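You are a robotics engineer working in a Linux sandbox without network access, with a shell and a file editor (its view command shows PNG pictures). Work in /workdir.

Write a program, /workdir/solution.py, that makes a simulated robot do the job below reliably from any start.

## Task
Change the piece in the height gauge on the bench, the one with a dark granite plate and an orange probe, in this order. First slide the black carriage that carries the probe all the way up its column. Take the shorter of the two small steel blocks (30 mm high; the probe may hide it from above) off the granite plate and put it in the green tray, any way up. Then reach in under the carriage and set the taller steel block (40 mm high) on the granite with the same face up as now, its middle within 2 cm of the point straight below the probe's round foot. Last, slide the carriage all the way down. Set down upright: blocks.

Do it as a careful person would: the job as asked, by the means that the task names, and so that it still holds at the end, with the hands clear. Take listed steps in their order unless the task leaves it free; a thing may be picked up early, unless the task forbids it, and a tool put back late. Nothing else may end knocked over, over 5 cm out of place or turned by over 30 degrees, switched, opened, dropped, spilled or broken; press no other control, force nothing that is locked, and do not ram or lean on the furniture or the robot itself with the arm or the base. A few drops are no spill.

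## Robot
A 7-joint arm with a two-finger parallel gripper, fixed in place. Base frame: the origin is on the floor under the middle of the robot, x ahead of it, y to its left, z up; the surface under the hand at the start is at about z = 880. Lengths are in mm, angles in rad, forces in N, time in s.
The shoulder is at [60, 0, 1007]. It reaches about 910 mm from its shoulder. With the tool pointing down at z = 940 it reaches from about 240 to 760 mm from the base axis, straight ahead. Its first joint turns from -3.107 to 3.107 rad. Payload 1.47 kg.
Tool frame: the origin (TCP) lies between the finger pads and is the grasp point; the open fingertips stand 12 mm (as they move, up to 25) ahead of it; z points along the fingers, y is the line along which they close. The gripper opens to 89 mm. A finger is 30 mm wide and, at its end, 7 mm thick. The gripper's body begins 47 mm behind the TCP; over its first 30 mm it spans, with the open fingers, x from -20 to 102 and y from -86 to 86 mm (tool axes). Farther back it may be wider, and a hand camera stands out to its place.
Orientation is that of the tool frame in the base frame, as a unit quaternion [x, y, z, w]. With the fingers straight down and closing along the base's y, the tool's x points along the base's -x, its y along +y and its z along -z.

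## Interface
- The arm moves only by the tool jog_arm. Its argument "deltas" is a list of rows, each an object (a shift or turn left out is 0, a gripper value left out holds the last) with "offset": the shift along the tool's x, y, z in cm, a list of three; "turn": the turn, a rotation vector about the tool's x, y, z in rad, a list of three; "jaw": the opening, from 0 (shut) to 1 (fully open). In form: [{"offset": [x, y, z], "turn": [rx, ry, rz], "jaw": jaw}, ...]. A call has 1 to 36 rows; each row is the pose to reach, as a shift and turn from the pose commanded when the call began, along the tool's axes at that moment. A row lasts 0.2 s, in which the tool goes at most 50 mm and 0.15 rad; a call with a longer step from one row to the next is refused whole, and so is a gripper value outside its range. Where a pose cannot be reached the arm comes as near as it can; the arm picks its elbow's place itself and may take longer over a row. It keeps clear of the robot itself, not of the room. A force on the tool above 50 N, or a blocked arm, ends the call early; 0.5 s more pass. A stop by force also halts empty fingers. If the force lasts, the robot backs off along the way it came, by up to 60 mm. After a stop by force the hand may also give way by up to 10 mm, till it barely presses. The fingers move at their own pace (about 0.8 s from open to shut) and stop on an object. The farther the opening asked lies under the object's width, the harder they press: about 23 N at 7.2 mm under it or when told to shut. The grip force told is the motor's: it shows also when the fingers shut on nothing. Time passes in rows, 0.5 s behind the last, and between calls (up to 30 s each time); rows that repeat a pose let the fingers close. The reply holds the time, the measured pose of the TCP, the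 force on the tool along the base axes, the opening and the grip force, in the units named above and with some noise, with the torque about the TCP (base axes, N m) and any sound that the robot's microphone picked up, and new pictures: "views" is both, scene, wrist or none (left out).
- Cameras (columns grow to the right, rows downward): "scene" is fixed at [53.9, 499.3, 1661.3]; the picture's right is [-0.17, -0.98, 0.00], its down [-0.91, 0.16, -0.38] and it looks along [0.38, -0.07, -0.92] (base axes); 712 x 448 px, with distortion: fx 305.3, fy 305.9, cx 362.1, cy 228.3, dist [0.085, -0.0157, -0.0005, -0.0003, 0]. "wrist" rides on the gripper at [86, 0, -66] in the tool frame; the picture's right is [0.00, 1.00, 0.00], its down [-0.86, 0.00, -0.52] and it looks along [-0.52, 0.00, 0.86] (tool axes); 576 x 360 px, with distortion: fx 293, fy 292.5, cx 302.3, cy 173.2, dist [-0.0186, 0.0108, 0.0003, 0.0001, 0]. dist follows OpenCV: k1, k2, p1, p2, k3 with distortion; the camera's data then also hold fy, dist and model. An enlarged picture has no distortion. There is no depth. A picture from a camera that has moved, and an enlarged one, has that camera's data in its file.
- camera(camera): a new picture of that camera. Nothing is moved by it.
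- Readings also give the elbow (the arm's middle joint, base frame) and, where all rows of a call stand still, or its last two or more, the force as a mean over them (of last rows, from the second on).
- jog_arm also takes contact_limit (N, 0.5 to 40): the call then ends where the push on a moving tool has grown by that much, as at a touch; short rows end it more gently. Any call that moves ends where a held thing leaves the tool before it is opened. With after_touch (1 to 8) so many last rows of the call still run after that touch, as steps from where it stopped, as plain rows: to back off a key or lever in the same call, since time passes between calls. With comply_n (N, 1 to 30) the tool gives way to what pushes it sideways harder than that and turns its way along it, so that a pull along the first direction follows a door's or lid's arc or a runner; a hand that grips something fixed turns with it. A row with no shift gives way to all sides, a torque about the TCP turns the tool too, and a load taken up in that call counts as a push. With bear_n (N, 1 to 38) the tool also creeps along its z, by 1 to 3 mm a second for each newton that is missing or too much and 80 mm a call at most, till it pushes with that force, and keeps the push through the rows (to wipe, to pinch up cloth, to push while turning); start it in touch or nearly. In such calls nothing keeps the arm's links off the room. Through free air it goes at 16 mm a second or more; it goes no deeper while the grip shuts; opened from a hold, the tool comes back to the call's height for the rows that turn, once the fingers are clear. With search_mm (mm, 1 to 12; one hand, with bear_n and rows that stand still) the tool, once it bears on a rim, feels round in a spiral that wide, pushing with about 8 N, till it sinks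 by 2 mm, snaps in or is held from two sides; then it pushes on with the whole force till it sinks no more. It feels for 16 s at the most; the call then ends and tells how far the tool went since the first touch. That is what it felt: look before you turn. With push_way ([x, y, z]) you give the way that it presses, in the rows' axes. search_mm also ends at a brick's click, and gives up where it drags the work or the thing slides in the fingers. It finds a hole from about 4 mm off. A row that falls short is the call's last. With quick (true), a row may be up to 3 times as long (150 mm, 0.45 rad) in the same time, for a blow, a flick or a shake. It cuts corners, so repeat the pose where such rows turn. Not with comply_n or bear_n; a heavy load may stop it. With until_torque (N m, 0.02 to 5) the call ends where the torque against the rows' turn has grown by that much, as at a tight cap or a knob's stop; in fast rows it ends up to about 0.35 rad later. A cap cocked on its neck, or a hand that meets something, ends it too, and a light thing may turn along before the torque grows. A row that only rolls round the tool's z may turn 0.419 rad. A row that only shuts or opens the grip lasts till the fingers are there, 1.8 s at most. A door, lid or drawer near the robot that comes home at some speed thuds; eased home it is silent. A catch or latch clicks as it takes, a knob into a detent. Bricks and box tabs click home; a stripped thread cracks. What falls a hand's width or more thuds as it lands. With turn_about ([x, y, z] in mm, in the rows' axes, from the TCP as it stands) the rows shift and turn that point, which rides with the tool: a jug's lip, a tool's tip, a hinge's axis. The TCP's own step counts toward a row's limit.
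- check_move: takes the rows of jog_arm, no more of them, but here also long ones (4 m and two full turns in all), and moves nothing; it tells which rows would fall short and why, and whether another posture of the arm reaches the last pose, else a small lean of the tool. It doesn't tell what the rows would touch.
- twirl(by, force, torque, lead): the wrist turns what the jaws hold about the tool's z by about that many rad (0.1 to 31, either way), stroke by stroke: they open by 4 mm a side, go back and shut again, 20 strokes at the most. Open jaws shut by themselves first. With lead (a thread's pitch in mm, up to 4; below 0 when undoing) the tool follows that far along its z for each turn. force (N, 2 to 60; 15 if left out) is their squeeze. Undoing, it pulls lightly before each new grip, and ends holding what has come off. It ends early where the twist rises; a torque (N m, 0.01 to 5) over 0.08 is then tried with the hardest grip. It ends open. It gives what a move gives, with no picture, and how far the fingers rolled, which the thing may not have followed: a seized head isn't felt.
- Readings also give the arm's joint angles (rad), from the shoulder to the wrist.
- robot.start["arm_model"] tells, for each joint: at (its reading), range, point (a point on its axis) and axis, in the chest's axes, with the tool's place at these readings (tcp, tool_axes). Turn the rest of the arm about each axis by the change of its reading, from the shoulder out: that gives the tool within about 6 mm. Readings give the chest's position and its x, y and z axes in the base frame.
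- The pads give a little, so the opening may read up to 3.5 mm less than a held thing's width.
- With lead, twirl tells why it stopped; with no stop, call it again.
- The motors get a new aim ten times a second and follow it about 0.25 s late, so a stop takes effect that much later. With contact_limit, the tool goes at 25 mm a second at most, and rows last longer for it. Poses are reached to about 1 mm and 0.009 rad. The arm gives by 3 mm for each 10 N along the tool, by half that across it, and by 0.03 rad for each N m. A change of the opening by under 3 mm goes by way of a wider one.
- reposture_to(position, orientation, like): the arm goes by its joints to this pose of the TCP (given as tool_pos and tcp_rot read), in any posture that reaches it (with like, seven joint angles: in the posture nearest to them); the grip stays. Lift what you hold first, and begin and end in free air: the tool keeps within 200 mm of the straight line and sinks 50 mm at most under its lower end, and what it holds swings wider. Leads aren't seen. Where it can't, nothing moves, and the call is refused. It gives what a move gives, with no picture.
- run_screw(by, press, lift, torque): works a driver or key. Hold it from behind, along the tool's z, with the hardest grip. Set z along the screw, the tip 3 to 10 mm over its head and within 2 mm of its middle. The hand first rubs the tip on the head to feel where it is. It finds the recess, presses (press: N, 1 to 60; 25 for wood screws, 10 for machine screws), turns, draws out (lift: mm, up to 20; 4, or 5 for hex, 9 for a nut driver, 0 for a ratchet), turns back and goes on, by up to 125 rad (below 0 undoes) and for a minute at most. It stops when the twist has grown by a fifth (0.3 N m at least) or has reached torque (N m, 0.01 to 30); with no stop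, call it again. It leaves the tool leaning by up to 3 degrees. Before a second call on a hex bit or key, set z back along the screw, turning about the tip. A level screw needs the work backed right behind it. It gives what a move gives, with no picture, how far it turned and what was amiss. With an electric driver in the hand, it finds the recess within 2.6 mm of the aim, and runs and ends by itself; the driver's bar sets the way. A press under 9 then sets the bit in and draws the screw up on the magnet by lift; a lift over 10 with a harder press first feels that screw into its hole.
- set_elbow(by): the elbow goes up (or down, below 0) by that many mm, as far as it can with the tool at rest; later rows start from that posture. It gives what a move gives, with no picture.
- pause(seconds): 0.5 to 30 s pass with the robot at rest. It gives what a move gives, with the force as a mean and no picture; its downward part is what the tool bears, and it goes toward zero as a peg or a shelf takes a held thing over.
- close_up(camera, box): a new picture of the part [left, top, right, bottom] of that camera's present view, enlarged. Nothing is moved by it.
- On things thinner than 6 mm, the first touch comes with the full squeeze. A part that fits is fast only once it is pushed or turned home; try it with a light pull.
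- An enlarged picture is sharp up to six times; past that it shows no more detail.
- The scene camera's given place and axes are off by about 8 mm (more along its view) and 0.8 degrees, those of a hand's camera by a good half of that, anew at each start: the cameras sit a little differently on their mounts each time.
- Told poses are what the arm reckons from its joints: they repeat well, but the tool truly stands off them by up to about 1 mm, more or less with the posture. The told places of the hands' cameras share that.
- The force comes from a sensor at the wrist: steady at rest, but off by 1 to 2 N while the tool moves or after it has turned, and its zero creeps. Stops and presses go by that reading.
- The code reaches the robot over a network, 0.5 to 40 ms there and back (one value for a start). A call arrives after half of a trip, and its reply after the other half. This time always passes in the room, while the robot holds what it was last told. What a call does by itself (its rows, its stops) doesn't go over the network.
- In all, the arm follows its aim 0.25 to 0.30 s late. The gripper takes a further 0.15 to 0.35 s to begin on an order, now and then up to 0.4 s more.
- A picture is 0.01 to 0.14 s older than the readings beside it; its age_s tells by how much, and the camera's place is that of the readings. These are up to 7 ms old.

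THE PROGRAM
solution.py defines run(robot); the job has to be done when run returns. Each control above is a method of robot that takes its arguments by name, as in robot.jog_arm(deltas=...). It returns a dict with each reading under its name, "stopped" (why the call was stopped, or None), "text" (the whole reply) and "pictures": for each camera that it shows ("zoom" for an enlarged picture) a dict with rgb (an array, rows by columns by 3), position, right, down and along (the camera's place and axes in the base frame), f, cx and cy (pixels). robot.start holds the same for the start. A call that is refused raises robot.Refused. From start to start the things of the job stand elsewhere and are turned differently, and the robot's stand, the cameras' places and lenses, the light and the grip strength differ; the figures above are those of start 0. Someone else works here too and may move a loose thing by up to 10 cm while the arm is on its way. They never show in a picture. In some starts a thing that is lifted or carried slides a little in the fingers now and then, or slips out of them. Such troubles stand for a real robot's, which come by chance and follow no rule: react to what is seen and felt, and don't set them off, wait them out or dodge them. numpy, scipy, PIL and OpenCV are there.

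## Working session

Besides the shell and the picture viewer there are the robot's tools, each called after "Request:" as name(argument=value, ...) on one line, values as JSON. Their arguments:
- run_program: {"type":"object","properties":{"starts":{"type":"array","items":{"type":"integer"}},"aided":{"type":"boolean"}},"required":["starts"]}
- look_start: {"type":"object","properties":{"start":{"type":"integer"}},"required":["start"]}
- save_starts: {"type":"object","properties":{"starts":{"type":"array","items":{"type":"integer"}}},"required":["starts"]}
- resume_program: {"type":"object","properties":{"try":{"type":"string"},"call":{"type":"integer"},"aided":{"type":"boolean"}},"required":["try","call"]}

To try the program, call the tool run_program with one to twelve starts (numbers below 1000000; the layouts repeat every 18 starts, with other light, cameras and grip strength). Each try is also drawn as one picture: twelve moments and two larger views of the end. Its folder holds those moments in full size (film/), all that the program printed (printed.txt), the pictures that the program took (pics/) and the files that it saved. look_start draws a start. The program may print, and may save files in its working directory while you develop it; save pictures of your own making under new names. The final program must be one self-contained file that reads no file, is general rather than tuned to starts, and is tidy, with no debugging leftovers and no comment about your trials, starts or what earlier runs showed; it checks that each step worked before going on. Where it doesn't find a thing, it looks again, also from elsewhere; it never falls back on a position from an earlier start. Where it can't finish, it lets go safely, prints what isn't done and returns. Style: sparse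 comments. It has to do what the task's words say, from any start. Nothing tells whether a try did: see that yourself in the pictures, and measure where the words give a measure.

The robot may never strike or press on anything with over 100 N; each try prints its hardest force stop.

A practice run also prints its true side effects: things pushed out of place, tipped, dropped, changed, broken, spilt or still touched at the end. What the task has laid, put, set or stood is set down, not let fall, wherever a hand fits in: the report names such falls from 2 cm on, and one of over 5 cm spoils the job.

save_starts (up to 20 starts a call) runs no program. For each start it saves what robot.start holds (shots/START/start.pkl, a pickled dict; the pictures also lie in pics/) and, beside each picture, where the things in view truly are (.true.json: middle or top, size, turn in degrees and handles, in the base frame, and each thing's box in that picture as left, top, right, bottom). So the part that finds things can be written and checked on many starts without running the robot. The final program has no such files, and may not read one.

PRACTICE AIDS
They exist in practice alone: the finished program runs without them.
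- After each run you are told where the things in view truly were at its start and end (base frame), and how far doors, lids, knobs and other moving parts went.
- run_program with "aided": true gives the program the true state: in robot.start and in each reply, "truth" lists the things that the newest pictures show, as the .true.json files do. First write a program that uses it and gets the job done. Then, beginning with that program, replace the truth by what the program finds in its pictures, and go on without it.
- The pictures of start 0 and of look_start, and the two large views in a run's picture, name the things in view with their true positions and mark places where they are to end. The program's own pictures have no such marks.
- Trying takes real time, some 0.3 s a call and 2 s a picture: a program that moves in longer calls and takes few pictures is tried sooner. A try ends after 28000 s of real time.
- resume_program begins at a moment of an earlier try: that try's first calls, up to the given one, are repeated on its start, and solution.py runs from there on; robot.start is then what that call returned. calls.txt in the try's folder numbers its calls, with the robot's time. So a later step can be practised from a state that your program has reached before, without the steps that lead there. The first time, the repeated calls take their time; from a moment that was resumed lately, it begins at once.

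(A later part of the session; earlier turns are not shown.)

```bash
cd /workdir; cat solution.py; ls dev; cat dev/p_head.py dev/p_arm.py
```

```text
def run(robot):
    print(robot.start["joint angles"], robot.start["elbow"], robot.start["tool_pos"])
    for _ in range(3):
        try:
            r = robot.set_elbow(by=100)
            print(r["time"], r["joint angles"], r["elbow"], r["tool_pos"], r["stopped"])
        except robot.Refused as e:
            print("refused", e)
base.py
build.py
cam.py
dbg.py
e1.py
e2.py
e3.py
e4.py
ev.sh
lib.py
mont.py
p_arm.py
p_head.py
p_job.py
p_see.py
p_shape.py
sh2.py
show.py
sm.sh
t1.py
t10.py
t11.py
t12.py
t13.py
t14.py
t15.py
t16.py
t17.py
t18.py
t19.py
t2.py
t20.py
t3.py
t4.py
t5.py
t6.py
t7.py
t8.py
t9.py
x_drop.py
"""Change the piece in the height gauge: carriage up, short block to the tray,
tall block under the probe, carriage down. Lengths in mm, angles in rad."""
from contextlib import suppress
from dataclasses import dataclass, replace
from itertools import chain, combinations, permutations, product

import cv2
import numpy as np
from scipy import ndimage
from scipy.optimize import least_squares
from scipy.spatial.transform import Rotation

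UP = np.array([0.0, 0.0, 1.0])
BENCH_Z = 880.0
CLEAR_Z = BENCH_Z + 340
FULL_OPENING = 89.0
CAMERA_PLACE = np.array([86.0, 0.0, -66.0])
CAMERA_AXES = np.array([[0, 1, 0], [-0.856, 0, -0.518], [-0.518, 0, 0.856]]).T

# The gauge's frame: origin on the granite below the probe, x toward the column, y to the left.
PLATE_FRONT, PLATE_BACK, PLATE_HALF, PLATE_HEIGHT = -230.0, 140.0, 140.0, 50.0
COLUMN_X = 80.0
TRAVEL = 90.0
FOOT_RADIUS, FOOT_HEIGHT = 22.0, 5.0
# Heights on the carriage, counted from the probe's foot when that hangs free.
PROBE_LOW, PROBE_HIGH, PROBE_RADIUS = 78.0, 170.0, 18.0
HANDLE_Z, HANDLE_Y, HANDLE_RADIUS = 130.0, 78.0, 8.0

# Each block's length, width and height: upright first, then lying on a side.
SHORT = ((35, 30, 30), (30, 30, 35))
TALL = ((35, 30, 40), (40, 35, 30), (40, 30, 35))
TRAY, TRAY_WALL, TRAY_FLOOR = (250, 250, 50), 16.0, 4.0
STAGE = (-160.0, 0.0, 0.0)  # open granite in front of the probe, where the grip is changed
REACH_TILT, REACH_HEIGHT = np.radians(42), 33.0
ORANGE, GREEN = ((13, 36), 0.55), ((115, 175), 0.22)  # hues and least saturation


class Failed(Exception):
    """A step could not be done."""


# ---------------------------------------------------------------- geometry

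def unit(v):
    return v / np.linalg.norm(v, axis=-1, keepdims=True)


def wrap(angle, period=2 * np.pi):
    return (angle + period / 2) % period - period / 2


def level(heading):
    return np.array([np.cos(heading), np.sin(heading), 0.0])


def bearing(v):
    return np.arctan2(v[1], v[0])


def turned(vector):
    return Rotation.from_rotvec(vector).as_matrix()


def turn_of(matrix):
    return Rotation.from_matrix(matrix).as_rotvec()


def apart(pose, other):
    """The distance and the angle between two poses."""
    return np.linalg.norm([pose[0] - other[0], turn_of(pose[1] @ other[1].T)], axis=1)


def tool_axes(heading, tilt=0.0, roll=0.0):
    """Fingers leaning from straight down toward heading; with no roll the camera trails."""
    z = level(heading) * np.sin(tilt) - UP * np.cos(tilt)
    x = -level(heading) * np.cos(tilt) - UP * np.sin(tilt)
    return np.column_stack([x, np.cross(z, x), z]) @ turned(UP * roll)


@dataclass
class Thing:
    """A thing's foot, turn and size; a block may also slant about its middle."""
    foot: np.ndarray
    yaw: float
    size: tuple = (0.0, 0.0, 0.0)
    slant: float = 0.0

    def world(self, points):
        return self.foot + np.asarray(points, float) @ turned(UP * self.yaw).T

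    def local(self, points):
        return (np.asarray(points, float) - self.foot) @ turned(UP * self.yaw)

    @property
    def middle(self):
        return self.foot + UP * self.size[2] / 2


@dataclass
class Grasp:
    """A way to hold a block: from above, or leaning so that the hand fits under the probe."""
    turn: float
    tilt: float
    behind: float
    height: float
    opening: float

    def pose(self, block):
        heading = block.yaw + self.turn
        return (block.foot - level(heading) * self.behind + UP * self.height,
                tool_axes(heading, self.tilt))

    def way_out(self, pos, rot):
        """The poses just clear of the block and, farther out, with a good view of it."""
        back = level(bearing(rot[:, 0]))
        steps = ((50, 15), (80, 80)) if self.tilt > 0 else ((0, 55), (10, 110))
        return [(pos + back * out + UP * up, rot) for out, up in steps]

    def tipped(self, block):
        """What a leaning grasp becomes once the block has been tipped forward by a quarter turn."""
        return replace(self, tilt=self.tilt - np.pi / 2, behind=block.size[2] / 2 - self.height)


# ---------------------------------------------------------------- the arm

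class Arm:
    """Moves the tool to poses in the base frame and keeps the latest readings."""

    def __init__(self, robot):
        self.robot = robot
        model = robot.start["arm_model"]
        chest = np.array(robot.start["chest position"])
        axes = np.array(robot.start["chest axes"])
        self.zero = np.array(model["at"])
        self.limits = np.array(model["range"]).T
        self.joint_points = chest + np.array(model["point"]) @ axes
        self.joint_axes = unit(np.array(model["axis"]) @ axes)
        self.zero_pos = chest + np.array(model["tcp"]) @ axes
        self.zero_rot = (np.array(model["tool_axes"]) @ axes).T
        self.shoulder = self.joint_points[0]
        self.note(robot.start)

    def note(self, reply, asked_rot=None):
        self.pos = np.array(reply["tool_pos"], float)
        self.rot = self.measured_rot = Rotation.from_quat(reply["tcp_rot"]).as_matrix()
        # Rows count from the commanded axes, so keep those while the tool has followed them.
        if asked_rot is not None and np.linalg.norm(turn_of(asked_rot @ self.rot.T)) < 0.012:
            self.rot = asked_rot
        self.joints = np.array(reply["joint angles"])
        DBG; self.force = np.array(reply["force"])
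        self.opening = reply["opening"]
        return reply["stopped"]

    def forward(self, joints):
        rot, shift, points, axes = np.eye(3), np.zeros(3), [], []
        turns = turned(self.joint_axes * (joints - self.zero)[:, None])
        for point, axis, turn in zip(self.joint_points, self.joint_axes, turns):
            points.append(rot @ point + shift)
            axes.append(rot @ axis)
            shift = shift + rot @ (point - turn @ point)
            rot = rot @ turn
        return rot @ self.zero_pos + shift, rot @ self.zero_rot, np.array(points), np.array(axes)

    def posture(self, pos, rot):
        """Joint angles that reach a pose with the elbow up, or None."""
        azimuth, *_, spin = self.coordinates(pos, rot)
        joints = np.array([azimuth, 0.2, 0.0, 1.4, 0.0, 1.2, -0.85 * spin])
        low, high = self.limits[0] + 0.1, self.limits[1] - 0.1
        for _ in range(60):
            at, axes_now, points, axes = self.forward(joints)
            error = np.r_[(pos - at) / 300, turn_of(rot @ axes_now.T)]
            if np.abs(error).max() < 1e-3:
                return joints
            jacobian = np.vstack([np.cross(axes, at - points).T / 300, axes.T])
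            jacobian[:, (joints == low) | (joints == high)] *= 0.1
            step = jacobian.T @ np.linalg.solve(jacobian @ jacobian.T + 1e-3 * np.eye(6), error)
            step *= min(1.0, 0.3 / np.abs(step).max())
            joints = np.clip(joints + step, low, high)
        return None

    def reaches(self, pos, rot, bend=0.7):
        """Whether the arm gets to a pose with its elbow still bent by this much."""
        joints = self.posture(pos, rot)
        return joints is not None and joints[3] > bend

    def coordinates(self, pos, rot):
        """A pose as azimuth, radius and height round the shoulder, the tool's lean and its spin."""
        out = pos - self.shoulder
        rot = turned(-UP * bearing(out)) @ rot
        axis = np.cross(-UP, rot[:, 2])
        lean = axis / np.sinc(np.arccos(np.clip(-rot[2, 2], -1, 1)) / np.pi)
        spin = bearing(turned(-lean) @ rot[:, 0])
        return np.array([bearing(out), np.hypot(*out[:2]), pos[2], lean[0], lean[1], spin])

    def pose(self, coordinates):
        azimuth, radius, height, lean_x, lean_y, spin = coordinates
        pos = self.shoulder * [1, 1, 0] + level(azimuth) * radius + UP * height
        return pos, turned(UP * azimuth) @ turned([lean_x, lean_y, 0]) @ tool_axes(spin + np.pi)

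    def arc(self, start, end):
        """Poses that lead round the shoulder without spinning the wrist through its end stop."""
        first, last = self.coordinates(*start), self.coordinates(*end)
        if abs(first[5]) > 2.2 and first[5] * (self.joints[4] + self.joints[6]) > 0:
            first[5] -= np.sign(first[5]) * 2 * np.pi
        if abs(last[5]) > 3.0 and first[5] * last[5] < 0:
            last[5] -= np.sign(last[5]) * 2 * np.pi
        fine = [self.pose(first + (last - first) * s) for s in np.linspace(0, 1, 21)]
        rows = np.max([apart(a, b) / [38, 0.12] for a, b in zip(fine, fine[1:])])
        count = int(rows * 20) + 1
        return [self.pose(first + (last - first) * k / count) for k in range(1, count + 1)]

    def is_near(self, pos, rot, distance, angle):
        return all(apart((pos, rot), (self.pos, self.rot)) < [distance, angle])

    def follow(self, poses, **options):
        """Runs through poses, one a row; returns why the arm stopped early, or None."""
        while poses:
            if not self.is_near(*poses[0], 49, 0.149):
                return "the arm is off its path"
            part, poses = poses[:36], poses[36:]
            while not all(self.is_near(*pose, np.inf, 2.9) for pose in part):
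                poses.insert(0, part.pop())
            rows = [{"offset": (self.rot.T @ (pos - self.pos) / 10).tolist(),
                     "turn": turn_of(self.rot.T @ rot).tolist()} for pos, rot in part]
            stopped = self.note(self.robot.jog_arm(deltas=rows, **options), part[-1][1])
            DBG("jog", len(rows), options, self.pos, "err", self.pos - part[-1][0], np.linalg.norm(turn_of(part[-1][1] @ self.measured_rot.T)).round(3), "q", self.joints, "F", self.force, self.opening, stopped)
            if stopped or not self.is_near(*part[-1], 25, 0.2):
                return stopped or "the arm fell short of a pose"
        return None

    def through(self, poses, step=25.0, **options):
        corners = [(self.pos, self.rot), *poses]
        path = [pose for a, b in zip(corners, corners[1:]) for pose in between(a, b, step)]
        return self.follow(path, **options)

    def settle(self, pos, rot):
        """Takes out what is left between the tool and a pose that it was sent to."""
        for _ in range(3):
            if not self.is_near(pos, rot, 1.3, 0.006):
                self.through([(pos, rot)])

    def reposture(self, pos, rot):
        reply = self.robot.reposture_to(position=pos.tolist(), like=self.posture(pos, rot).tolist(),
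                                        orientation=Rotation.from_matrix(rot).as_quat().tolist())
        DBG("REPOSTURE", self.joints, reply["joint angles"], reply["text"][:200].replace("\n", " "))
        return self.note(reply, rot)

    def grip(self, opening):
        rows = [{"jaw": float(min(1.0, opening / FULL_OPENING))}] * 2
        self.note(self.robot.jog_arm(deltas=rows), self.rot)
        DBG("grip", opening, self.opening, self.pos, self.force)
```

```bash
cd /workdir; cat dev/p_job.py; cat dev/build.py
```

```text
# ---------------------------------------------------------------- the job

class Job:
    def __init__(self, robot):
        self.robot = robot
        self.arm = Arm(robot)
        self.mount = np.zeros(6)
        self.gauge = self.lift = self.tray = None
        self.places = {}  # where each block, SHORT or TALL, was last
        self.kind = TALL  # the block being worked on
        self.holding = self.doubted = None
        self.fallen = False

    @property
    def bench(self):
        return self.gauge.foot[2] - PLATE_HEIGHT

    # -- moving clear of things

    def distances(self, points, both_blocks=False):
        if self.gauge is None:
            return points[:, 2] - BENCH_Z
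        gaps = [distance_to(gauge_solids(self.lift), self.gauge.local(points))]
        if self.tray:
            gaps.append(distance_to(tray_solids(), self.tray.local(points)))
        gaps += [distance_to([post(0, 0, 25, 0, 42)], points - foot)
                 for kind, foot in self.places.items() if both_blocks or kind != self.kind]
        return np.min(gaps, axis=0)

    def clearance(self, poses, opening=FULL_OPENING, both_blocks=False):
        hand, least = hand_points(opening), np.inf
        for pos, rot in poses:
            least = min(least, self.distances(pos + hand @ rot.T, both_blocks).min())
            if least < 0:
                break
        return least

    def in_sight(self, pose, foot):
        """Whether nothing known stands between the hand camera and a block at foot."""
        eye = pose[0] + pose[1] @ CAMERA_PLACE
        ends = foot + np.vstack([ring(12, 10, 4), ring(20, 40, 6)])
        parts = np.linspace(0.02, 1, 50)[:, None, None]
        return self.distances((ends + (eye - ends) * parts).reshape(-1, 3)).min() > 1

    def effort(self, pose):
        """How far the wrist has to spin to a pose, and how near its end stop that is."""
        spin = self.arm.coordinates(*pose)[5]
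        return abs(spin + self.arm.joints[4] + self.arm.joints[6]) + 5 * max(0.0, abs(spin) - 2.2)

    def travel(self, pos, rot):
        """Goes to a pose in free air; a twisted arm is first set right, well away from things."""
        arm = self.arm
        if abs(arm.joints[2]) > 0.9:
            azimuth, *_, spin = arm.coordinates(arm.pos, arm.rot)
            away = arm.pose([azimuth, 380, CLEAR_Z, 0, 0, np.clip(spin, -2, 2)])
            self.go_round(*away)
            with suppress(self.robot.Refused):
                self.must(arm.reposture(*away))
        self.go_round(pos, rot)
        arm.settle(pos, rot)

    def go_round(self, pos, rot):
        """Goes to a pose, drawing back and up on the way as far as is needed."""
        arm = self.arm
        ends = [(arm.pos, arm.rot), (pos, rot)]
        margin = min(18, self.clearance(ends, arm.opening, both_blocks=True) - 2)

        def drawn_back(at, axes, back, inward, up):
            out = (at - arm.shoulder) * [1, 1, 0]
            inward = np.clip(np.linalg.norm(out) - 420, 0, inward)
            up = np.clip(CLEAR_Z + 10 - at[2], 0, up)
            return at - axes[:, 2] * back - unit(out) * inward + UP * up, axes

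        for detour in ((0, 0, 0), (20, 20, 10), (0, 60, 20), (30, 80, 40), (0, 130, 50),
                       (40, 150, 100), (0, 0, 120), (0, 220, 160)):
            first, last = (drawn_back(*end, *detour) for end in ends)
            path = arm.arc(first, last)
            if any(detour):
                path = between(ends[0], first, 30) + path + between(last, ends[1], 30)
            if (self.clearance(path, arm.opening, both_blocks=True) >= margin
                    and all(arm.reaches(*pose, bend=0.5) for pose in path[3:-3:4])):
                break
        else:
            raise Failed("no clear way for the hand")
        DBG("travel", detour, margin)
        self.must(arm.follow(path))

    @staticmethod
    def must(stopped):
        if stopped:
            raise Failed(f"a move ended early ({stopped})")

    # -- looking

    def look(self):
        # Pictures lag behind the readings, so the arm has to be at rest.
        self.arm.note(self.robot.pause(seconds=0.5), self.arm.rot)
        picture = self.robot.camera(camera="wrist")["pictures"]["wrist"]
        DBG_PIC("w", picture, self)
        return View(picture, self.mount, self.arm)

    def look_closer(self, view, point):
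        """An enlarged picture of a point that the hand camera's present view shows."""
        shape = view.extent / view.extent[1]
        half = np.clip(50 * view.focal[1] / view.depth(point), 40, 120) * shape
        middle = np.clip(view.pixels(point), half, view.extent - half)
        box = np.r_[middle - half, middle + half].astype(int).tolist()
        picture = self.robot.close_up(camera="wrist", box=box)["pictures"]["zoom"]
        DBG_PIC("z", picture, self)
        return View(picture, self.mount, self.arm)

    def overview(self):
        return View(self.robot.camera(camera="scene")["pictures"]["scene"])

    def survey(self, azimuth, tilts=(0.35, 0.75)):
        """Views of the bench all round the robot, beginning at an azimuth."""
        for tilt, turn in product(tilts, (0, -0.5, 0.5, 1.0, -1.0, -1.6, 1.6, 2.2, -2.2)):
            if abs(azimuth + turn) < 2.0:
                pos = self.arm.shoulder * [1, 1, 0] + level(azimuth + turn) * 400 + UP * CLEAR_Z
                self.travel(pos, tool_axes(azimuth + turn, tilt, np.pi))
                yield self.look()

    def views_of(self, foot, distance, count=2, wanted=lambda sight: True):
        """Views of a place from different sides, the handiest first."""
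        outward, hand, used = bearing(foot - self.arm.shoulder), hand_points(FULL_OPENING), []
        poses = [(tilt * (3 + abs(turn)),
                  camera_pose(foot + UP * 15, tool_axes(outward + turn, tilt, roll), distance))
                 for turn, tilt, roll in product((0, -0.5, 0.5, -1.5, 1.5), (0.1, 0.3, 0.55),
                                                 np.radians(np.arange(-180, 180, 30)))]
        for _ in range(count):
            for _, pose in sorted(poses, key=lambda item: item[0] + self.effort(item[1])):
                sight = pose[1] @ CAMERA_AXES[:, 2]
                if (wanted(sight) and all(sight @ other < 0.8 for other in used)
                        and pose[0][2] + (hand @ pose[1][2]).min() > self.bench + 110
                        and self.in_sight(pose, foot) and self.clearance([pose]) > 20
                        and self.arm.reaches(*pose, bend=0.9)):
                    used.append(sight)
                    self.travel(*pose)
                    yield self.look()
                    break

    def find_gauge(self):
        """Finds the gauge by its probe and measures it, and the hand camera, from three sides."""
        for view in chain([self.overview()], self.survey(0.0, tilts=(1.1,))):
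            for _, probe in probe_sightings(view)[:2]:
                for distance in (470, 430):
                    if self.measure_gauge(probe, distance):
                        return
        raise Failed("the height gauge was not found")

    def measure_gauge(self, probe, distance):
        rough = Thing(np.r_[probe[:2], BENCH_Z + PLATE_HEIGHT], bearing(probe))
        poses = [camera_pose(rough.world(aim), tool_axes(rough.yaw, tilt, roll), distance)
                 for aim, tilt, roll in (((-75, -70, 10), 0.55, np.pi / 2),
                                         ((-60, 0, 45), 1.02, np.pi),
                                         ((-75, 70, 10), 0.55, -np.pi / 2))]
        views = []
        for pose in poses if self.arm.joints[6] < 0 else poses[::-1]:
            if self.arm.reaches(*pose):
                self.travel(*pose)
                views.append(self.look())
        score, gauge, lift = search_gauge(views, probe)
        DBG("rough gauge", score, gauge, lift)
        found = calibrate(views, gauge) if score > 0.25 else None
        if found is None:
            return False
        mount, gauge.foot[2] = found
        score, gauge, lift = fit_gauge(views, gauge, lift, (6.0, 3.0, 1.5))
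        DBG("GAUGE", score, gauge, lift)
        if score > 0.35:
            self.mount, self.gauge, self.lift = mount, gauge, lift
            self.places[SHORT] = gauge.foot
        return self.gauge is not None

    def find_tray(self):
        share, tray = fit_tray(self.overview(), self.bench)
        near = tray if share > 0.3 else self.tray
        close = self.views_of(near.foot, 380) if near else ()
        for view in chain(close, self.survey(bearing(self.gauge.foot))):
            share, tray = fit_tray(view, self.bench)
            DBG("TRAY", share, tray)
            if share > 0.47:
                self.tray = tray
                return
        raise Failed("the green tray was not found")

    def beyond_plate(self, points):
        """How far outside the granite's edge points lie."""
        x, y, _ = self.gauge.local(points).T
        return np.maximum(np.maximum(PLATE_FRONT - x, x - PLATE_BACK), np.abs(y) - PLATE_HALF)

    def beyond_tray(self, points):
        return np.abs(self.tray.local(points)[..., :2]).max(-1) - TRAY[0] / 2

    def ground(self, points):
        return (self.bench + PLATE_HEIGHT * (self.beyond_plate(points) < 0)
                + TRAY_FLOOR * (self.beyond_tray(points) < 0))

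    def resting_places(self, near, reach, perched):
        """A grid of places round a point where the block could stand, or perch on an edge."""
        feet = near + lattice((-reach, -reach, 0), (reach, reach, 0), 3.0 if reach < 200 else 4.0)
        plate, tray = self.beyond_plate(feet), self.beyond_tray(feet)
        if perched:
            feet[:, 2] = self.gauge.foot[2] - 20
            free = (np.abs(plate - 15) < 20) | (np.abs(tray + 5) < 35)
        else:
            feet[:, 2] = self.ground(feet)
            free = (plate < 0) | (tray < -15) | ((plate > 11) & (tray > 3) & (plate + tray > 27))
        other = self.places[SHORT if self.kind == TALL else TALL]
        free &= np.linalg.norm((feet - other)[:, :2], axis=1) > 28
        radius = np.linalg.norm((feet - self.arm.shoulder)[:, :2], axis=1)
        return feet[free & (radius > 180) & (radius < 870)]

    def identify(self, view, guess, perched):
        """Measures what looks like the block from two sides; None if it is something else."""
        views = [self.look_closer(view, guess.middle)]
        fits = best_first(perched_fits(views, guess.foot, guess.size) if perched
                          else standing_fits(views[0], guess.foot, SHORT + TALL))
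        if not fits or fits[0][0] < 0.65:
            DBG("rejected", fits[:1])
            return None
        first = unit(guess.middle - view.place)
        others = chain.from_iterable(
            self.views_of(guess.foot + UP * hidden, 260, 1, lambda sight: sight @ first < alike)
            for alike, hidden in ((0.75, 0), (0.88, 0), (0.85, 20), (0.92, 40)))
        other = next(others, None)
        if other is None:
            return None
        views.append(self.look_closer(other, guess.middle))
        if perched:
            fits = best_first(perched_fits(views, guess.foot, guess.size))
            DBG("PERCHED", len(views), [(round(float(s), 2), b) for s, b in fits[:3]])
            return fits[0][1] if fits[0][0] > 0.62 else None
        expected = self.kind if self.fallen else self.kind[:1]
        fits = best_first((score + 0.08 * (block.size in expected), block) for score, block
                          in agreed_fits(fits, standing_fits(views[-1], guess.foot, SHORT + TALL)))
        DBG("BLOCK", *fits[0], len(views), [round(max([s for s, b in fits if b.size == size], default=0), 2) for size in SHORT + TALL])
        return fits[0][1] if fits and fits[0][0] > 0.68 and fits[0][1].size in self.kind else None

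    def spot_block(self, view, near, reach, perched=False):
        feet, tried = self.resting_places(near, reach, perched), []
        slants = SLANTS if perched else (0.0,)
        for score, guess in search_blocks(view, feet, self.kind[0], 2.0, 10, slants):
            if score < 0.45 or len(tried) == 3:
                break
            if all(np.linalg.norm(guess.foot - other) > 15 for other in tried):
                tried.append(guess.foot)
                DBG("candidate", score, guess)
                if np.linalg.norm(view.tool_pos - self.arm.pos) > 2:
                    self.travel(view.tool_pos, view.tool_rot)
                block = self.identify(view, guess, perched)
                if block:
                    return block
        return None

    def block_sightings(self):
        """Looks from here, then round where the block should be, then all over the bench."""
        arm, near = self.arm, self.places.get(self.kind)
        if near is not None:
            seen = (near - arm.pos) @ arm.rot - CAMERA_PLACE
            if (np.linalg.norm(seen) < 280 and unit(seen) @ CAMERA_AXES[:, 2] > 0.92
                    and self.in_sight((arm.pos, arm.rot), near)):
                yield self.spot_block(self.look(), near, 60)
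            for index, view in enumerate(self.views_of(near, 260, 3)):
                yield self.spot_block(view, near, 150)
                if index:
                    yield self.spot_block(view, near, 120, perched=True)
        azimuth = bearing(self.gauge.foot - arm.shoulder)
        azimuth += 0.45 * np.sign(azimuth - bearing(self.tray.foot - arm.shoulder))
        for view in self.survey(azimuth):
            yield self.spot_block(view, arm.shoulder, 880)

    def find_block(self, kind):
        self.kind = kind
        block = next(filter(None, self.block_sightings()), None)
        if block is None:
            raise Failed("the block was not found")
        self.places[kind] = block.foot
        return block

    def right_way_up(self, block):
        """Whether the label on the tall block reads upright; None if it was not seen."""
        normals = [level(block.yaw + side * np.pi / 2) for side in (-1, 1)]
        normals.sort(key=lambda normal: normal @ self.arm.rot @ CAMERA_AXES[:, 2])
        for facing, normal in product((0.45, 0.65), normals):
            for view in self.views_of(block.foot, 220, 1, lambda sight: -sight @ normal > facing):
                close = self.look_closer(view, block.middle)
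                _, seen = fit_block([close], block, (1, 0.5))
                upright, inverted = label_match(close, seen, normal)
                DBG("LABEL", facing, upright, inverted)
                if max(upright, inverted) > 0.45 and abs(upright - inverted) > 0.12:
                    return bool(upright > inverted)
        return None

    # -- the carriage

    def read_carriage(self):
        lifts = np.arange(-8, TRAVEL + 8, 0.5)
        states = np.array([[*self.gauge.foot, self.gauge.yaw, lift] for lift in lifts])
        scores = gauge_score([self.look()], states, 2.0, plate_share=0.0)
        DBG("CARRIAGE", lifts[scores.argmax()], scores.max())
        if scores.max() < 0.25:
            raise Failed("the carriage was not seen")
< truncated lines 304-336 >
            raise Failed("the carriage is not at its end stop")

    # -- the blocks

    def plan_grasp(self, block, goal=None):
        """The best grasp with room at the block and, given a goal under the probe, there too."""
        options, slanted = [], abs(block.slant) > 0.15
        for side in (0, 2) if slanted else range(4):
            turn, width = side * np.pi / 2, block.size[1 - side % 2]
            upright = Grasp(turn, 0.0, 0, 29, width)
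            pose = upright.pose(block)
            cost = (0.1 * width + 0.25 * self.effort(pose)
                    + 2 * (not self.in_sight(upright.way_out(*pose)[1], block.foot)))
            along_wall = wrap(self.gauge.yaw - block.yaw, np.pi / 2)
            for skew, behind, height, spare in product((0, along_wall), (0, 4, -4, 9, -9, 17, -17),
                                                       (29, 38, 45), (24, 13)):
                if goal is None and height < block.size[2] + 10 + 6 * slanted:
                    extra = (abs(behind) + height) / 6 - spare / 10 + 12 * abs(skew)
                    opening = width + spare + 30 * abs(skew)
                    options.append((cost + extra, Grasp(turn + skew, 0.0, behind, height, opening)))
            for skew, behind in product((0, 0.2, -0.2, 0.4, -0.4), (13, 16, 20, 24, 28, 32)):
                aside = abs(wrap(block.yaw + turn + skew - bearing(block.foot - self.arm.shoulder)))
                if aside < 1.3 and self.beyond_plate(block.foot) < -20:
                    options.append((20 + behind / 6 + 2 * aside ** 2 + 8 * abs(skew),
                                    Grasp(turn + skew, REACH_TILT, behind, REACH_HEIGHT,
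                                          width + 24 + 30 * abs(skew))))
        places = [block] if goal is None else [replace(block, foot=goal), block]
        options = [(cost + risk, margin, grasp) for cost, grasp in options
                   for margin, risk in ((7.0, 0), (4.5, 4), (2.0, 25), (-1.0, 50))]
        for _, margin, grasp in sorted(options, key=lambda option: option[0]):
            if all(self.fits(grasp, place, margin) for place in places):
                DBG("GRASP", grasp, margin)
                return grasp
        return None

    def plan_tip(self, block):
        """A grasp for tipping the tall block to the left, end over end, if it lies that way."""
        for side in range(4) if block.size == TALL[0] else (0, 2):
            length, width = block.size[side % 2], block.size[1 - side % 2]
            grasp = Grasp(side * np.pi / 2, REACH_TILT, REACH_HEIGHT - length / 2, REACH_HEIGHT,
                          width + 24)
            if (abs(wrap(block.yaw + grasp.turn - self.gauge.yaw - np.pi / 2)) < 0.8
                    and self.fits(grasp, block, 7) and self.fits(grasp.tipped(block), block, 7)):
                DBG("TIP", grasp)
                return grasp
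        return None

    def fits(self, grasp, block, margin):
        pose = grasp.pose(block)
        entry, hover = grasp.way_out(*pose)
        return (self.clearance([pose], grasp.opening) > margin
                and self.clearance(between(pose, entry, 15), grasp.opening) > margin
                and self.clearance([hover]) > margin
                and self.arm.reaches(*pose) and self.arm.reaches(*hover))

    def confirm(self, view, block, least_score, steps):
        """The block as a view shows it, or None the first time that it is missed in this place."""
        score, seen = fit_block([view], block, (1.5, 0.7), steps)
        DBG("CONFIRM", least_score, score, seen.foot - block.foot, np.degrees(seen.yaw - block.yaw))
        if (score > least_score and np.linalg.norm(seen.foot - block.foot) < 8
                and abs(seen.yaw - block.yaw) < 0.2):
            return seen
        if self.doubted is not None and np.linalg.norm(self.doubted - block.foot) < 6:
            return block
        self.doubted = block.foot
        return None

    def pick_up(self, block, grasp):
        """Grips a block if it is still in place; returns it as last seen, or None."""
        arm = self.arm
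        if grasp is None:
            self.find_tray()  # it may have shifted and left room for the next attempt
            raise Failed("the hand has no room at the block")
        self.travel(*grasp.way_out(*grasp.pose(block))[1])
        close = self.look_closer(self.look(), block.middle)
        seen = self.confirm(close, block, 0.45, (1, 1, 0, 0.05, 0))
        if seen is None:
            return None
        trust = 0.3 if grasp.tilt else 0.7
        block = replace(block, foot=block.foot + trust * (seen.foot - block.foot),
                        yaw=block.yaw + trust * (seen.yaw - block.yaw))
        pose = grasp.pose(block)
        entry, hover = grasp.way_out(*pose)
        arm.grip(grasp.opening)
        self.must(arm.through([entry], 20))
        arm.settle(*entry)
        if (self.confirm(self.look(), block, 0.25, (0.5, 0.5, 0.5, 0, 0))
                and not arm.through([pose], 4, contact_limit=6)):
            arm.grip(0)
            if 25 < arm.opening < grasp.opening - 6:
                self.holding = grasp
                return block
            arm.grip(max(grasp.opening, arm.opening + 10))
        self.withdraw(entry, hover)
        return None

    def withdraw(self, entry, hover):
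        arm = self.arm
        self.must(arm.follow(between((arm.pos, arm.rot), entry, 12) + between(entry, hover, 25)))
        arm.grip(FULL_OPENING)

    def set_down(self):
        """Lowers the held block until it rests and lets go; notes if it has slipped out instead."""
        arm, grasp = self.arm, self.holding
        foot = arm.pos - level(bearing(arm.rot[:, 0])) * grasp.behind
        foot[2] = self.ground(foot)
        if arm.opening > 20:
            rest = np.r_[arm.pos[:2], foot[2] + grasp.height]
            start, path = (arm.pos, arm.rot), []
            for above, step in ((36, 4.0), (9, 2.5), (-7, 1.3)):
                if start[0][2] > rest[2] + above:
                    path += between(start, (rest + UP * above, arm.rot), step)
                    start = path[-1]
            arm.follow(path, contact_limit=5)
            foot[2] = max(foot[2], arm.pos[2] - grasp.height)
        else:
            back = self.places[self.kind] - foot
            foot += back * min(1.0, 70 / (np.linalg.norm(back) + 1))
            foot[2] = self.gauge.foot[2]
        self.fallen |= arm.opening < 20
        self.places[self.kind], self.holding = foot, None
        arm.grip(max(grasp.opening, arm.opening + 10))
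        self.withdraw(*grasp.way_out(arm.pos, arm.rot))

    def carry_low(self, block, goal):
        """Carries a block in the leaning grip just over the granite, feeling its way."""
        grasp = self.holding
        (start, rot), (end, _) = grasp.pose(block), grasp.pose(replace(block, foot=goal))
        back = level(bearing(rot[:, 0]))
        ways = [[(pos + UP * 4, rot) for pos in (start + back * out, end + back * into, end - UP)]
                for out, into in ((0, 0), (25, 0), (0, 25), (60, 0), (60, 50))]

        def room(way):
            path = between((start, rot), way[0], 10) + between(*way[:2], 10) + between(*way[1:], 10)
            middles = np.array([pos - start + block.foot + UP * 24 for pos, _ in path])
            return min(round(self.clearance(path, self.arm.opening)), 6,
                       self.distances(middles).min() - 22)

        lifted = (start + back * 2 + UP * 3, rot)
        self.arm.through([lifted, *max(ways, key=room)], 5, contact_limit=12)

    def carry_over(self, block, goal, turn=0.0):
        """Carries a block held from above: low, but clear of rims even if it slides to the tips."""
        arm = self.arm
        pos, rot = self.holding.pose(Thing(goal, block.yaw + turn))
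        low = (arm.pos + UP * 12, arm.rot)
        way = [low] + arm.arc(low, (np.r_[pos[:2], low[0][2]], rot))
        if abs(self.ground(arm.pos) - self.ground(goal)) > 1 or block.slant:
            points = np.array([pose[0] for pose in way])
            plate, tray = self.beyond_plate(points), self.beyond_tray(points)
            rise = max(0, (np.minimum(plate, tray) > 50).argmin() - 1)
            height = (self.gauge.foot[2] + finger_reach(arm.opening) + block.size[2]
                      + 20 * abs(block.slant) + (9 if tray.min() < 30 else -5))
            high = [(np.r_[pos[:2], height], rot) for pos, rot in way[rise:]]
            way = way[:rise + 1] + between(way[rise], high[0], 22) + high
        return arm.through(way, 40)

    def tip_over(self, block):
        """Turns the held block forward by a quarter turn, its lowest edge just over the granite."""
        grasp = self.holding
        pos, rot = grasp.pose(block)
        ahead, half = level(block.yaw + grasp.turn), grasp.height - grasp.behind
        edge, poses = block.foot + ahead * half, []
        for part in np.linspace(0, 1, 18):
            turn = turned(np.cross(UP, ahead) * part * np.pi / 2)
            pivot = edge + UP * 6 - ahead * part * (half + block.size[2] / 2)
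            poses.append((pivot + turn @ (pos - edge), turn @ rot))
        self.holding = grasp.tipped(block)
        self.arm.through(poses, contact_limit=15)

    def over_tray(self):
        """Whether there is tray all round below the hand."""
        view, arm = self.look(), self.arm
        around = ring(85, 0, 24)
        around = around[(around[:, 0] > 0) | (np.abs(around[:, 1]) > 45)] @ arm.rot.T + arm.pos
        around[:, 2] = self.bench
        points = np.vstack([around + UP * TRAY_FLOOR, around + UP * TRAY[2]])
        green = view.pick(view.coloured(*GREEN), view.pixels(points[view.shows(points)]))
        DBG("over tray", green.sum(), len(green))
        return (~green).sum() < 2

    def to_stage(self, block):
        """Brings the held block to the open granite, turned to suit the next grasp."""
        grasp, stage = self.holding, self.gauge.world(STAGE)
        if grasp.tilt:
            self.carry_low(block, stage)
            return
        heading = bearing(stage - self.arm.shoulder) + (1.5 if self.fallen else -0.45)
        period = np.pi / 2 if block.size[2] == TALL[0][2] else np.pi

        def cost(turn):
            there = Thing(stage, block.yaw + turn)
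            return not self.fits(grasp, there, 7), abs(turn) + self.effort(grasp.pose(there))

        turns = wrap(heading - block.yaw, period) + np.array([-1, 0, 1]) * period
        self.carry_over(block, stage, min(turns, key=cost))

    def remove_short_block(self):
        for attempt in range(10):
            block = self.find_block(SHORT)
            in_tray = self.beyond_tray(block.foot) < -18 and block.foot[2] < self.bench + 20
            # A block that fell into the tray is set down afresh where the fingers have room.
            grasp = None if in_tray and (attempt > 5 or not self.fallen) else self.plan_grasp(block)
            self.fallen = False
            if in_tray and grasp is None:
                return
            block = self.pick_up(block, grasp)
            if block is None:
                continue
            tray_moved = False
            if grasp.tilt:
                self.to_stage(block)
            elif not (self.carry_over(block, self.tray.foot) or in_tray or self.over_tray()):
                tray_moved = True
                self.carry_over(block, self.gauge.world(STAGE))
            self.set_down()
            if tray_moved or self.fallen:
                self.find_tray()
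        raise Failed("the short block would not go into the tray")

    def insert_tall_block(self):
        spot, toppled = self.gauge.foot, self.fallen
        for attempt in range(16):
            block = self.find_block(TALL)
            DBG("TALL at", self.gauge.local(block.foot), self.fallen)
            staged = np.linalg.norm(block.foot - self.gauge.world(STAGE)) < 40
            if block.size != TALL[0] or block.slant:
                self.fallen = toppled = True
            elif self.fallen and staged:
                upright = self.right_way_up(block)
                self.fallen = toppled = toppled if upright is None else not upright
            direct = None
            if not self.fallen and self.beyond_plate(block.foot) < 0:
                if np.linalg.norm(block.foot - spot) < (8 if attempt < 5 else 13):
                    return
                direct = self.plan_grasp(block, spot)
            tipping = self.plan_tip(block) if self.fallen and staged else None
            block = self.pick_up(block, direct or tipping or self.plan_grasp(block))
            if block is None:
                continue
            if direct:
                self.carry_low(block, spot)
            elif tipping:
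                self.tip_over(block)
            else:
                self.to_stage(block)
            self.set_down()
        raise Failed("the tall block would not go under the probe")

    def lower_probe(self):
        """Slides the carriage down; a block that is then missing under the probe is put back."""
        for again in (False, True):
            if again:
                self.slide_carriage(TRAVEL)
                self.insert_tall_block()
            self.slide_carriage(0.0)
            reading = gauge_reading(self.look(), self.gauge)
            DBG("READING", reading)
            if abs(reading - TALL[0][2]) < 7:
                return
        raise Failed("the probe does not rest on the tall block")

    def free_hand(self):
        if self.holding:
            self.set_down()
        elif self.arm.opening < FULL_OPENING - 5:
            self.arm.grip(FULL_OPENING)


def run(robot):
    job = Job(robot)
    steps = [("find the gauge", job.find_gauge),
             ("find the tray", job.find_tray),
             ("find the tall block", lambda: job.find_block(TALL)),
             ("slide the carriage up", lambda: job.slide_carriage(TRAVEL)),
             ("put the short block in the tray", job.remove_short_block),
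             ("set the tall block under the probe", job.insert_tall_block),
             ("slide the carriage down", job.lower_probe)]
    for index, (name, step) in enumerate(steps):
        for _ in range(3):
            try:
                DBG("STEP", name)
                step()
                break
            except (Failed, robot.Refused) as trouble:
                print(f"Could not {name}: {trouble}")
                with suppress(Failed, robot.Refused):
                    job.free_hand()
        else:
            print("Not done:", "; ".join(name for name, _ in steps[index:]))
            return
    print("Done: short block in the tray, tall block under the probe, carriage down.")
import sys,re
s=''.join(open(f'/workdir/dev/p_{n}.py').read() for n in 'head shape arm see job'.split())
if len(sys.argv)>1 and sys.argv[1]=='final': s=re.sub(r'(?m)^ *DBG.*\n','',s)
else:
    s+=open('/workdir/dev/dbg.py').read()
    for f in sys.argv[1:]: s+=open(f).read()
open('/workdir/solution.py','w').write(s)
```

```bash
cd /workdir; sed -n 300,340p dev/p_job.py; ls runs | tail -12; cat runs/016_start3613/calls.txt | sed -n 1,70p | cut -c1-160
```

```text
        scores = gauge_score([self.look()], states, 2.0, plate_share=0.0)
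        DBG("CARRIAGE", lifts[scores.argmax()], scores.max())
        if scores.max() < 0.25:
            raise Failed("the carriage was not seen")
        self.lift = lifts[scores.argmax()]

    def slide_carriage(self, goal):
        """Takes the carriage by its handle to an end stop, and sees that it stays there."""
        arm = self.arm
        rot = tool_axes(self.gauge.yaw, np.radians(58), np.pi / 2)
        way = UP if goal else -UP

        def at_handle(lift, short_by=8.0, back=0.0):
            handle = self.gauge.world([COLUMN_X - back, HANDLE_Y, lift + HANDLE_Z])
            return handle - rot[:, 2] * short_by, rot

        self.travel(*at_handle(self.lift, 90, 90))
        self.read_carriage()
        arm.grip(52)
        self.must(arm.through([at_handle(self.lift, 55)]))
        arm.settle(*at_handle(self.lift, 55))
        home, lift = False, self.lift
        if not arm.through([at_handle(lift)], 5, contact_limit=8):
            arm.grip(0)
            start = arm.pos
            if 12 < arm.opening < 23:
                end = start + UP * (goal - lift)
                if abs(goal - lift) > 8:
                    arm.through([(end - way * 6, rot)], 4, contact_limit=25)
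                push = np.linspace(arm.pos, end + way * 26, 37)[1:]
                home = arm.follow([(pos, rot) for pos in push], contact_limit=10)
            lift += arm.pos[2] - start[2]
            arm.grip(52)
        self.must(arm.through([(arm.pos - rot[:, 2] * 50, rot), at_handle(lift, 90, 90)], 20))
        arm.grip(FULL_OPENING)
        self.read_carriage()
        if not home or abs(self.lift - goal) > 4.5:
            raise Failed("the carriage is not at its end stop")

    # -- the blocks

015_start2003
015_start2004
015_start2008
015_start2010
016_start3600
016_start3601
016_start3602
016_start3607
016_start3608
016_start3610
016_start3613
016_start3615
1 0.0 s camera
2 3.3 s jog_arm
3 4.1 s jog_arm
4 4.8 s jog_arm
5 5.8 s pause
6 5.9 s camera
7 9.2 s jog_arm
8 10.3 s pause
9 10.3 s camera
10 13.7 s jog_arm
11 14.7 s pause
12 14.7 s camera
13 15.4 s camera
14 17.5 s jog_arm
15 18.6 s pause
16 18.6 s camera
17 20.7 s jog_arm
18 21.7 s pause
19 21.7 s camera
20 23.1 s close_up
21 27.1 s jog_arm
22 28.1 s pause
23 28.1 s camera
24 28.2 s close_up
25 31.2 s jog_arm
26 32.2 s pause
27 32.3 s camera
28 33.9 s jog_arm
29 35.6 s jog_arm
30 38.1 s jog_arm
31 39.9 s jog_arm
32 42.2 s jog_arm
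33 47.2 s jog_arm
34 48.7 s jog_arm
35 51.1 s jog_arm
36 52.6 s jog_arm
37 53.7 s pause
38 53.7 s camera
39 55.9 s jog_arm
40 56.9 s pause
41 56.9 s camera
42 57.5 s close_up
43 64.3 s jog_arm
44 67.0 s jog_arm
45 67.8 s jog_arm
46 68.8 s pause
47 68.9 s camera
48 68.9 s close_up
49 77.4 s jog_arm
50 81.5 s jog_arm
51 82.6 s pause
52 82.6 s camera
53 82.6 s close_up
54 84.2 s jog_arm
55 85.7 s jog_arm
56 86.8 s pause
57 86.8 s camera
58 90.2 s jog_arm
59 91.9 s jog_arm
60 99.9 s jog_arm
61 101.5 s jog_arm
62 103.0 s jog_arm
63 104.8 s jog_arm
64 106.6 s jog_arm
65 107.6 s pause
66 107.6 s camera
67 107.9 s close_up
68 109.3 s jog_arm
69 110.3 s pause
70 110.3 s camera
```

Request:
resume_program(try="016_start3613", call=50)

```text
start 3613: the program ran to its end; ended at 84 s after 3 calls; force stops 0; side effects: comparator carriage was not taken as far as it goes; picture: runs/017_start3613/film.png
truly, at the start (base frame, mm): probe carriage middle [593.0, 526.0, 1107.0], slid to 40.0 (shut 0.0, open 90.0); setting block middle [567.0, 475.0, 945.0], turned -155.0 degrees; parts tray middle [177.0, 318.0, 905.0], turned -45.0 degrees; setting block middle [332.0, 132.0, 900.0], turned 136.0 degrees; probe spot top [551.0, 481.0, 930.0], turned -45.0 degrees
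truly, at the end (base frame, mm): probe carriage middle [593.0, 526.0, 1147.0], slid to 0.0 (shut 0.0, open 90.0); setting block middle [567.0, 475.0, 945.0], turned -155.0 degrees; parts tray middle [177.0, 318.0, 905.0], turned -45.0 degrees; setting block middle [332.0, 132.0, 900.0], turned 136.0 degrees; probe spot top [551.0, 481.0, 930.0], turned -45.0 degrees; probe plunger middle [551.0, 481.0, 1042.0], slid to -0.0 (shut 0.0, open 60.0); zero button middle [786.0, 482.0, 985.0], slid to -0.0 (shut 0.0, open 3.0); calibration pallet middle [250.0, 639.0, 953.0], turned -45.0 degrees; rubber stamp middle [764.0, 311.0, 919.0], turned -45.0 degrees; right swing clamp of pallet twenty-three middle [491.0, 771.0, 1134.0], turned to 0.0 degrees (shut 0.0, open 95.0); parts brush middle [643.0, 743.0, 897.0], turned 43.0 degrees; route card middle [633.0, 131.0, 880.0], turned -42.0 degrees; spray bottle trigger middle [872.0, 599.0, 1105.0], turned to -0.0 degrees (shut 0.0, open 20.0); fixture pallet middle [478.0, 867.0, 1065.0], turned -45.0 degrees; spray bottle middle [898.0, 573.0, 1015.0], turned -45.0 degrees
truly, parts that move: probe carriage slides from 0 (shut) to 90 (open) mm: 40 at the start, -0 to 40.2 on the way, 0 at the end; probe plunger slides from 0 (shut) to 60 (open) mm: -0 at the start, -0 to -0 on the way, -0 at the end; right swing clamp of pallet twenty-three turns from 0 (shut) to 95 (open) degrees: 0 at the start, 0 to 0 on the way, 0 at the end; zero button slides from 0 (shut) to 3 (open) mm: -0 at the start, -0 to -0 on the way, -0 at the end; spray bottle trigger turns from 0 (shut) to 20 (open) degrees: -0 at the start, -0 to -0 on the way, -0 at the end; left swing clamp of pallet twenty-three turns from 0 (shut) to 95 (open) degrees: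 0 at the start, 0 to 0 on the way, 0 at the end
[1.885, 0.049, -1.045, 2.063, -0.604, 0.449, -2.232] [91.1, 52.9, 1298.1] [476.7, 435.1, 1043.9]
82.4 [1.885, 0.047, -1.045, 2.065, -0.607, 0.447, -2.231] [91.0, 51.9, 1297.9] [476.5, 435.1, 1043.9] None
83.2 [1.885, 0.047, -1.045, 2.065, -0.607, 0.447, -2.231] [91.0, 51.9, 1297.9] [476.5, 435.1, 1043.9] None
84.1 [1.885, 0.047, -1.045, 2.065, -0.607, 0.447, -2.231] [91.0, 51.9, 1297.9] [476.5, 435.1, 1043.9] None
```

Request:
resume_program(try="016_start3613", call=55)

```text
start 3613: the program ran to its end; ended at 89 s after 3 calls; force stops 0; side effects: comparator carriage was not taken as far as it goes; picture: runs/018_start3613/film.png
truly, at the start (base frame, mm): probe carriage middle [593.0, 526.0, 1107.0], slid to 40.0 (shut 0.0, open 90.0); setting block middle [567.0, 475.0, 945.0], turned -155.0 degrees; parts tray middle [177.0, 318.0, 905.0], turned -45.0 degrees; setting block middle [332.0, 132.0, 900.0], turned 136.0 degrees; probe spot top [551.0, 481.0, 930.0], turned -45.0 degrees
truly, at the end (base frame, mm): probe carriage middle [593.0, 526.0, 1147.0], slid to 0.0 (shut 0.0, open 90.0); setting block middle [567.0, 475.0, 945.0], turned -155.0 degrees; parts tray middle [177.0, 318.0, 905.0], turned -45.0 degrees; setting block middle [332.0, 132.0, 900.0], turned 136.0 degrees; probe spot top [551.0, 481.0, 930.0], turned -45.0 degrees; probe plunger middle [551.0, 481.0, 1042.0], slid to -0.0 (shut 0.0, open 60.0); zero button middle [786.0, 482.0, 985.0], slid to -0.0 (shut 0.0, open 3.0); rubber stamp middle [764.0, 311.0, 919.0], turned -45.0 degrees; calibration pallet middle [250.0, 639.0, 953.0], turned -45.0 degrees; parts brush middle [643.0, 743.0, 897.0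], turned 43.0 degrees; route card middle [633.0, 131.0, 880.0], turned -42.0 degrees; right swing clamp of pallet twenty-three middle [491.0, 771.0, 1134.0], turned to 0.0 degrees (shut 0.0, open 95.0); spray bottle middle [898.0, 573.0, 1015.0], turned -45.0 degrees; spray bottle trigger middle [872.0, 599.0, 1105.0], turned to -0.0 degrees (shut 0.0, open 20.0); fixture pallet middle [478.0, 867.0, 1065.0], turned -45.0 degrees; ink pad middle [848.0, 184.0, 888.0], turned -45.0 degrees
truly, parts that move: probe carriage slides from 0 (shut) to 90 (open) mm: 40 at the start, 0 to 40 on the way, 0 at the end; probe plunger slides from 0 (shut) to 60 (open) mm: -0 at the start, -0 to -0 on the way, -0 at the end; zero button slides from 0 (shut) to 3 (open) mm: -0 at the start, -0 to -0 on the way, -0 at the end; right swing clamp of pallet twenty-three turns from 0 (shut) to 95 (open) degrees: 0 at the start, 0 to 0 on the way, 0 at the end; spray bottle trigger turns from 0 (shut) to 20 (open) degrees: -0 at the start, -0 to -0 on the way, -0 at the end
[1.695, 0.3, -0.929, 2.082, -0.286, 0.204, -2.431] [87.1, 120.9, 1278.1] [504.3, 447.0, 978.4]
86.9 [1.374, 0.227, -0.602, 2.056, -0.602, 0.251, -2.197] [110.0, 99.9, 1282.9] [504.3, 447.4, 978.6] None
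87.7 [1.375, 0.227, -0.602, 2.054, -0.599, 0.253, -2.199] [110.0, 99.9, 1282.9] [504.0, 447.7, 978.6] None
88.6 [1.375, 0.227, -0.602, 2.054, -0.599, 0.253, -2.199] [110.0, 99.9, 1282.9] [504.0, 447.7, 978.6] None
```

Request:
resume_program(try="016_start3613", call=64)

```text
start 3613: the program ran to its end; ended at 109 s after 3 calls; force stops 0; side effects: comparator carriage was not taken as far as it goes; picture: runs/019_start3613/film.png
truly, at the start (base frame, mm): probe carriage middle [593.0, 526.0, 1107.0], slid to 40.0 (shut 0.0, open 90.0); setting block middle [567.0, 475.0, 945.0], turned -155.0 degrees; parts tray middle [177.0, 318.0, 905.0], turned -45.0 degrees; setting block middle [332.0, 132.0, 900.0], turned 136.0 degrees; probe spot top [551.0, 481.0, 930.0], turned -45.0 degrees
truly, at the end (base frame, mm): probe carriage middle [593.0, 526.0, 1147.0], slid to 0.0 (shut 0.0, open 90.0); setting block middle [437.0, 369.0, 945.0], turned -156.0 degrees; parts tray middle [177.0, 318.0, 905.0], turned -45.0 degrees; setting block middle [332.0, 132.0, 900.0], turned 136.0 degrees; probe spot top [551.0, 481.0, 930.0], turned -45.0 degrees; probe plunger middle [551.0, 481.0, 1042.0], slid to -0.0 (shut 0.0, open 60.0); calibration pallet middle [250.0, 639.0, 953.0], turned -45.0 degrees; route card middle [633.0, 131.0, 880.0], turned -42.0 degrees; rubber stamp middle [764.0, 311.0, 919.0], turned -45.0 degrees; zero button middle [786.0, 482.0, 985.0], slid to -0.0 (shut 0.0, open 3.0)
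truly, parts that move: probe carriage slides from 0 (shut) to 90 (open) mm: 40 at the start, 0 to 40 on the way, 0 at the end; probe plunger slides from 0 (shut) to 60 (open) mm: -0 at the start, -0 to -0 on the way, -0 at the end; zero button slides from 0 (shut) to 3 (open) mm: -0 at the start, -0 to -0 on the way, -0 at the end; right swing clamp of pallet twenty-three turns from 0 (shut) to 95 (open) degrees: 0 at the start, 0 to 0 on the way, 0 at the end; spray bottle trigger turns from 0 (shut) to 20 (open) degrees: -0 at the start, -0 to -0 on the way, -0 at the end
[3.061, 0.646, -2.079, 2.634, 0.604, 0.246, -3.039] [-92.1, 58.0, 1256.0] [371.6, 340.7, 984.3]
107.4 [3.061, 0.646, -2.079, 2.634, 0.604, 0.246, -3.039] [-92.1, 58.0, 1256.0] [371.6, 340.6, 984.3] None
108.3 [3.061, 0.646, -2.079, 2.634, 0.604, 0.246, -3.039] [-92.1, 58.0, 1256.0] [371.6, 340.6, 984.3] None
109.1 [3.061, 0.646, -2.079, 2.634, 0.604, 0.246, -3.039] [-92.1, 58.0, 1256.0] [371.6, 340.6, 984.3] None
```

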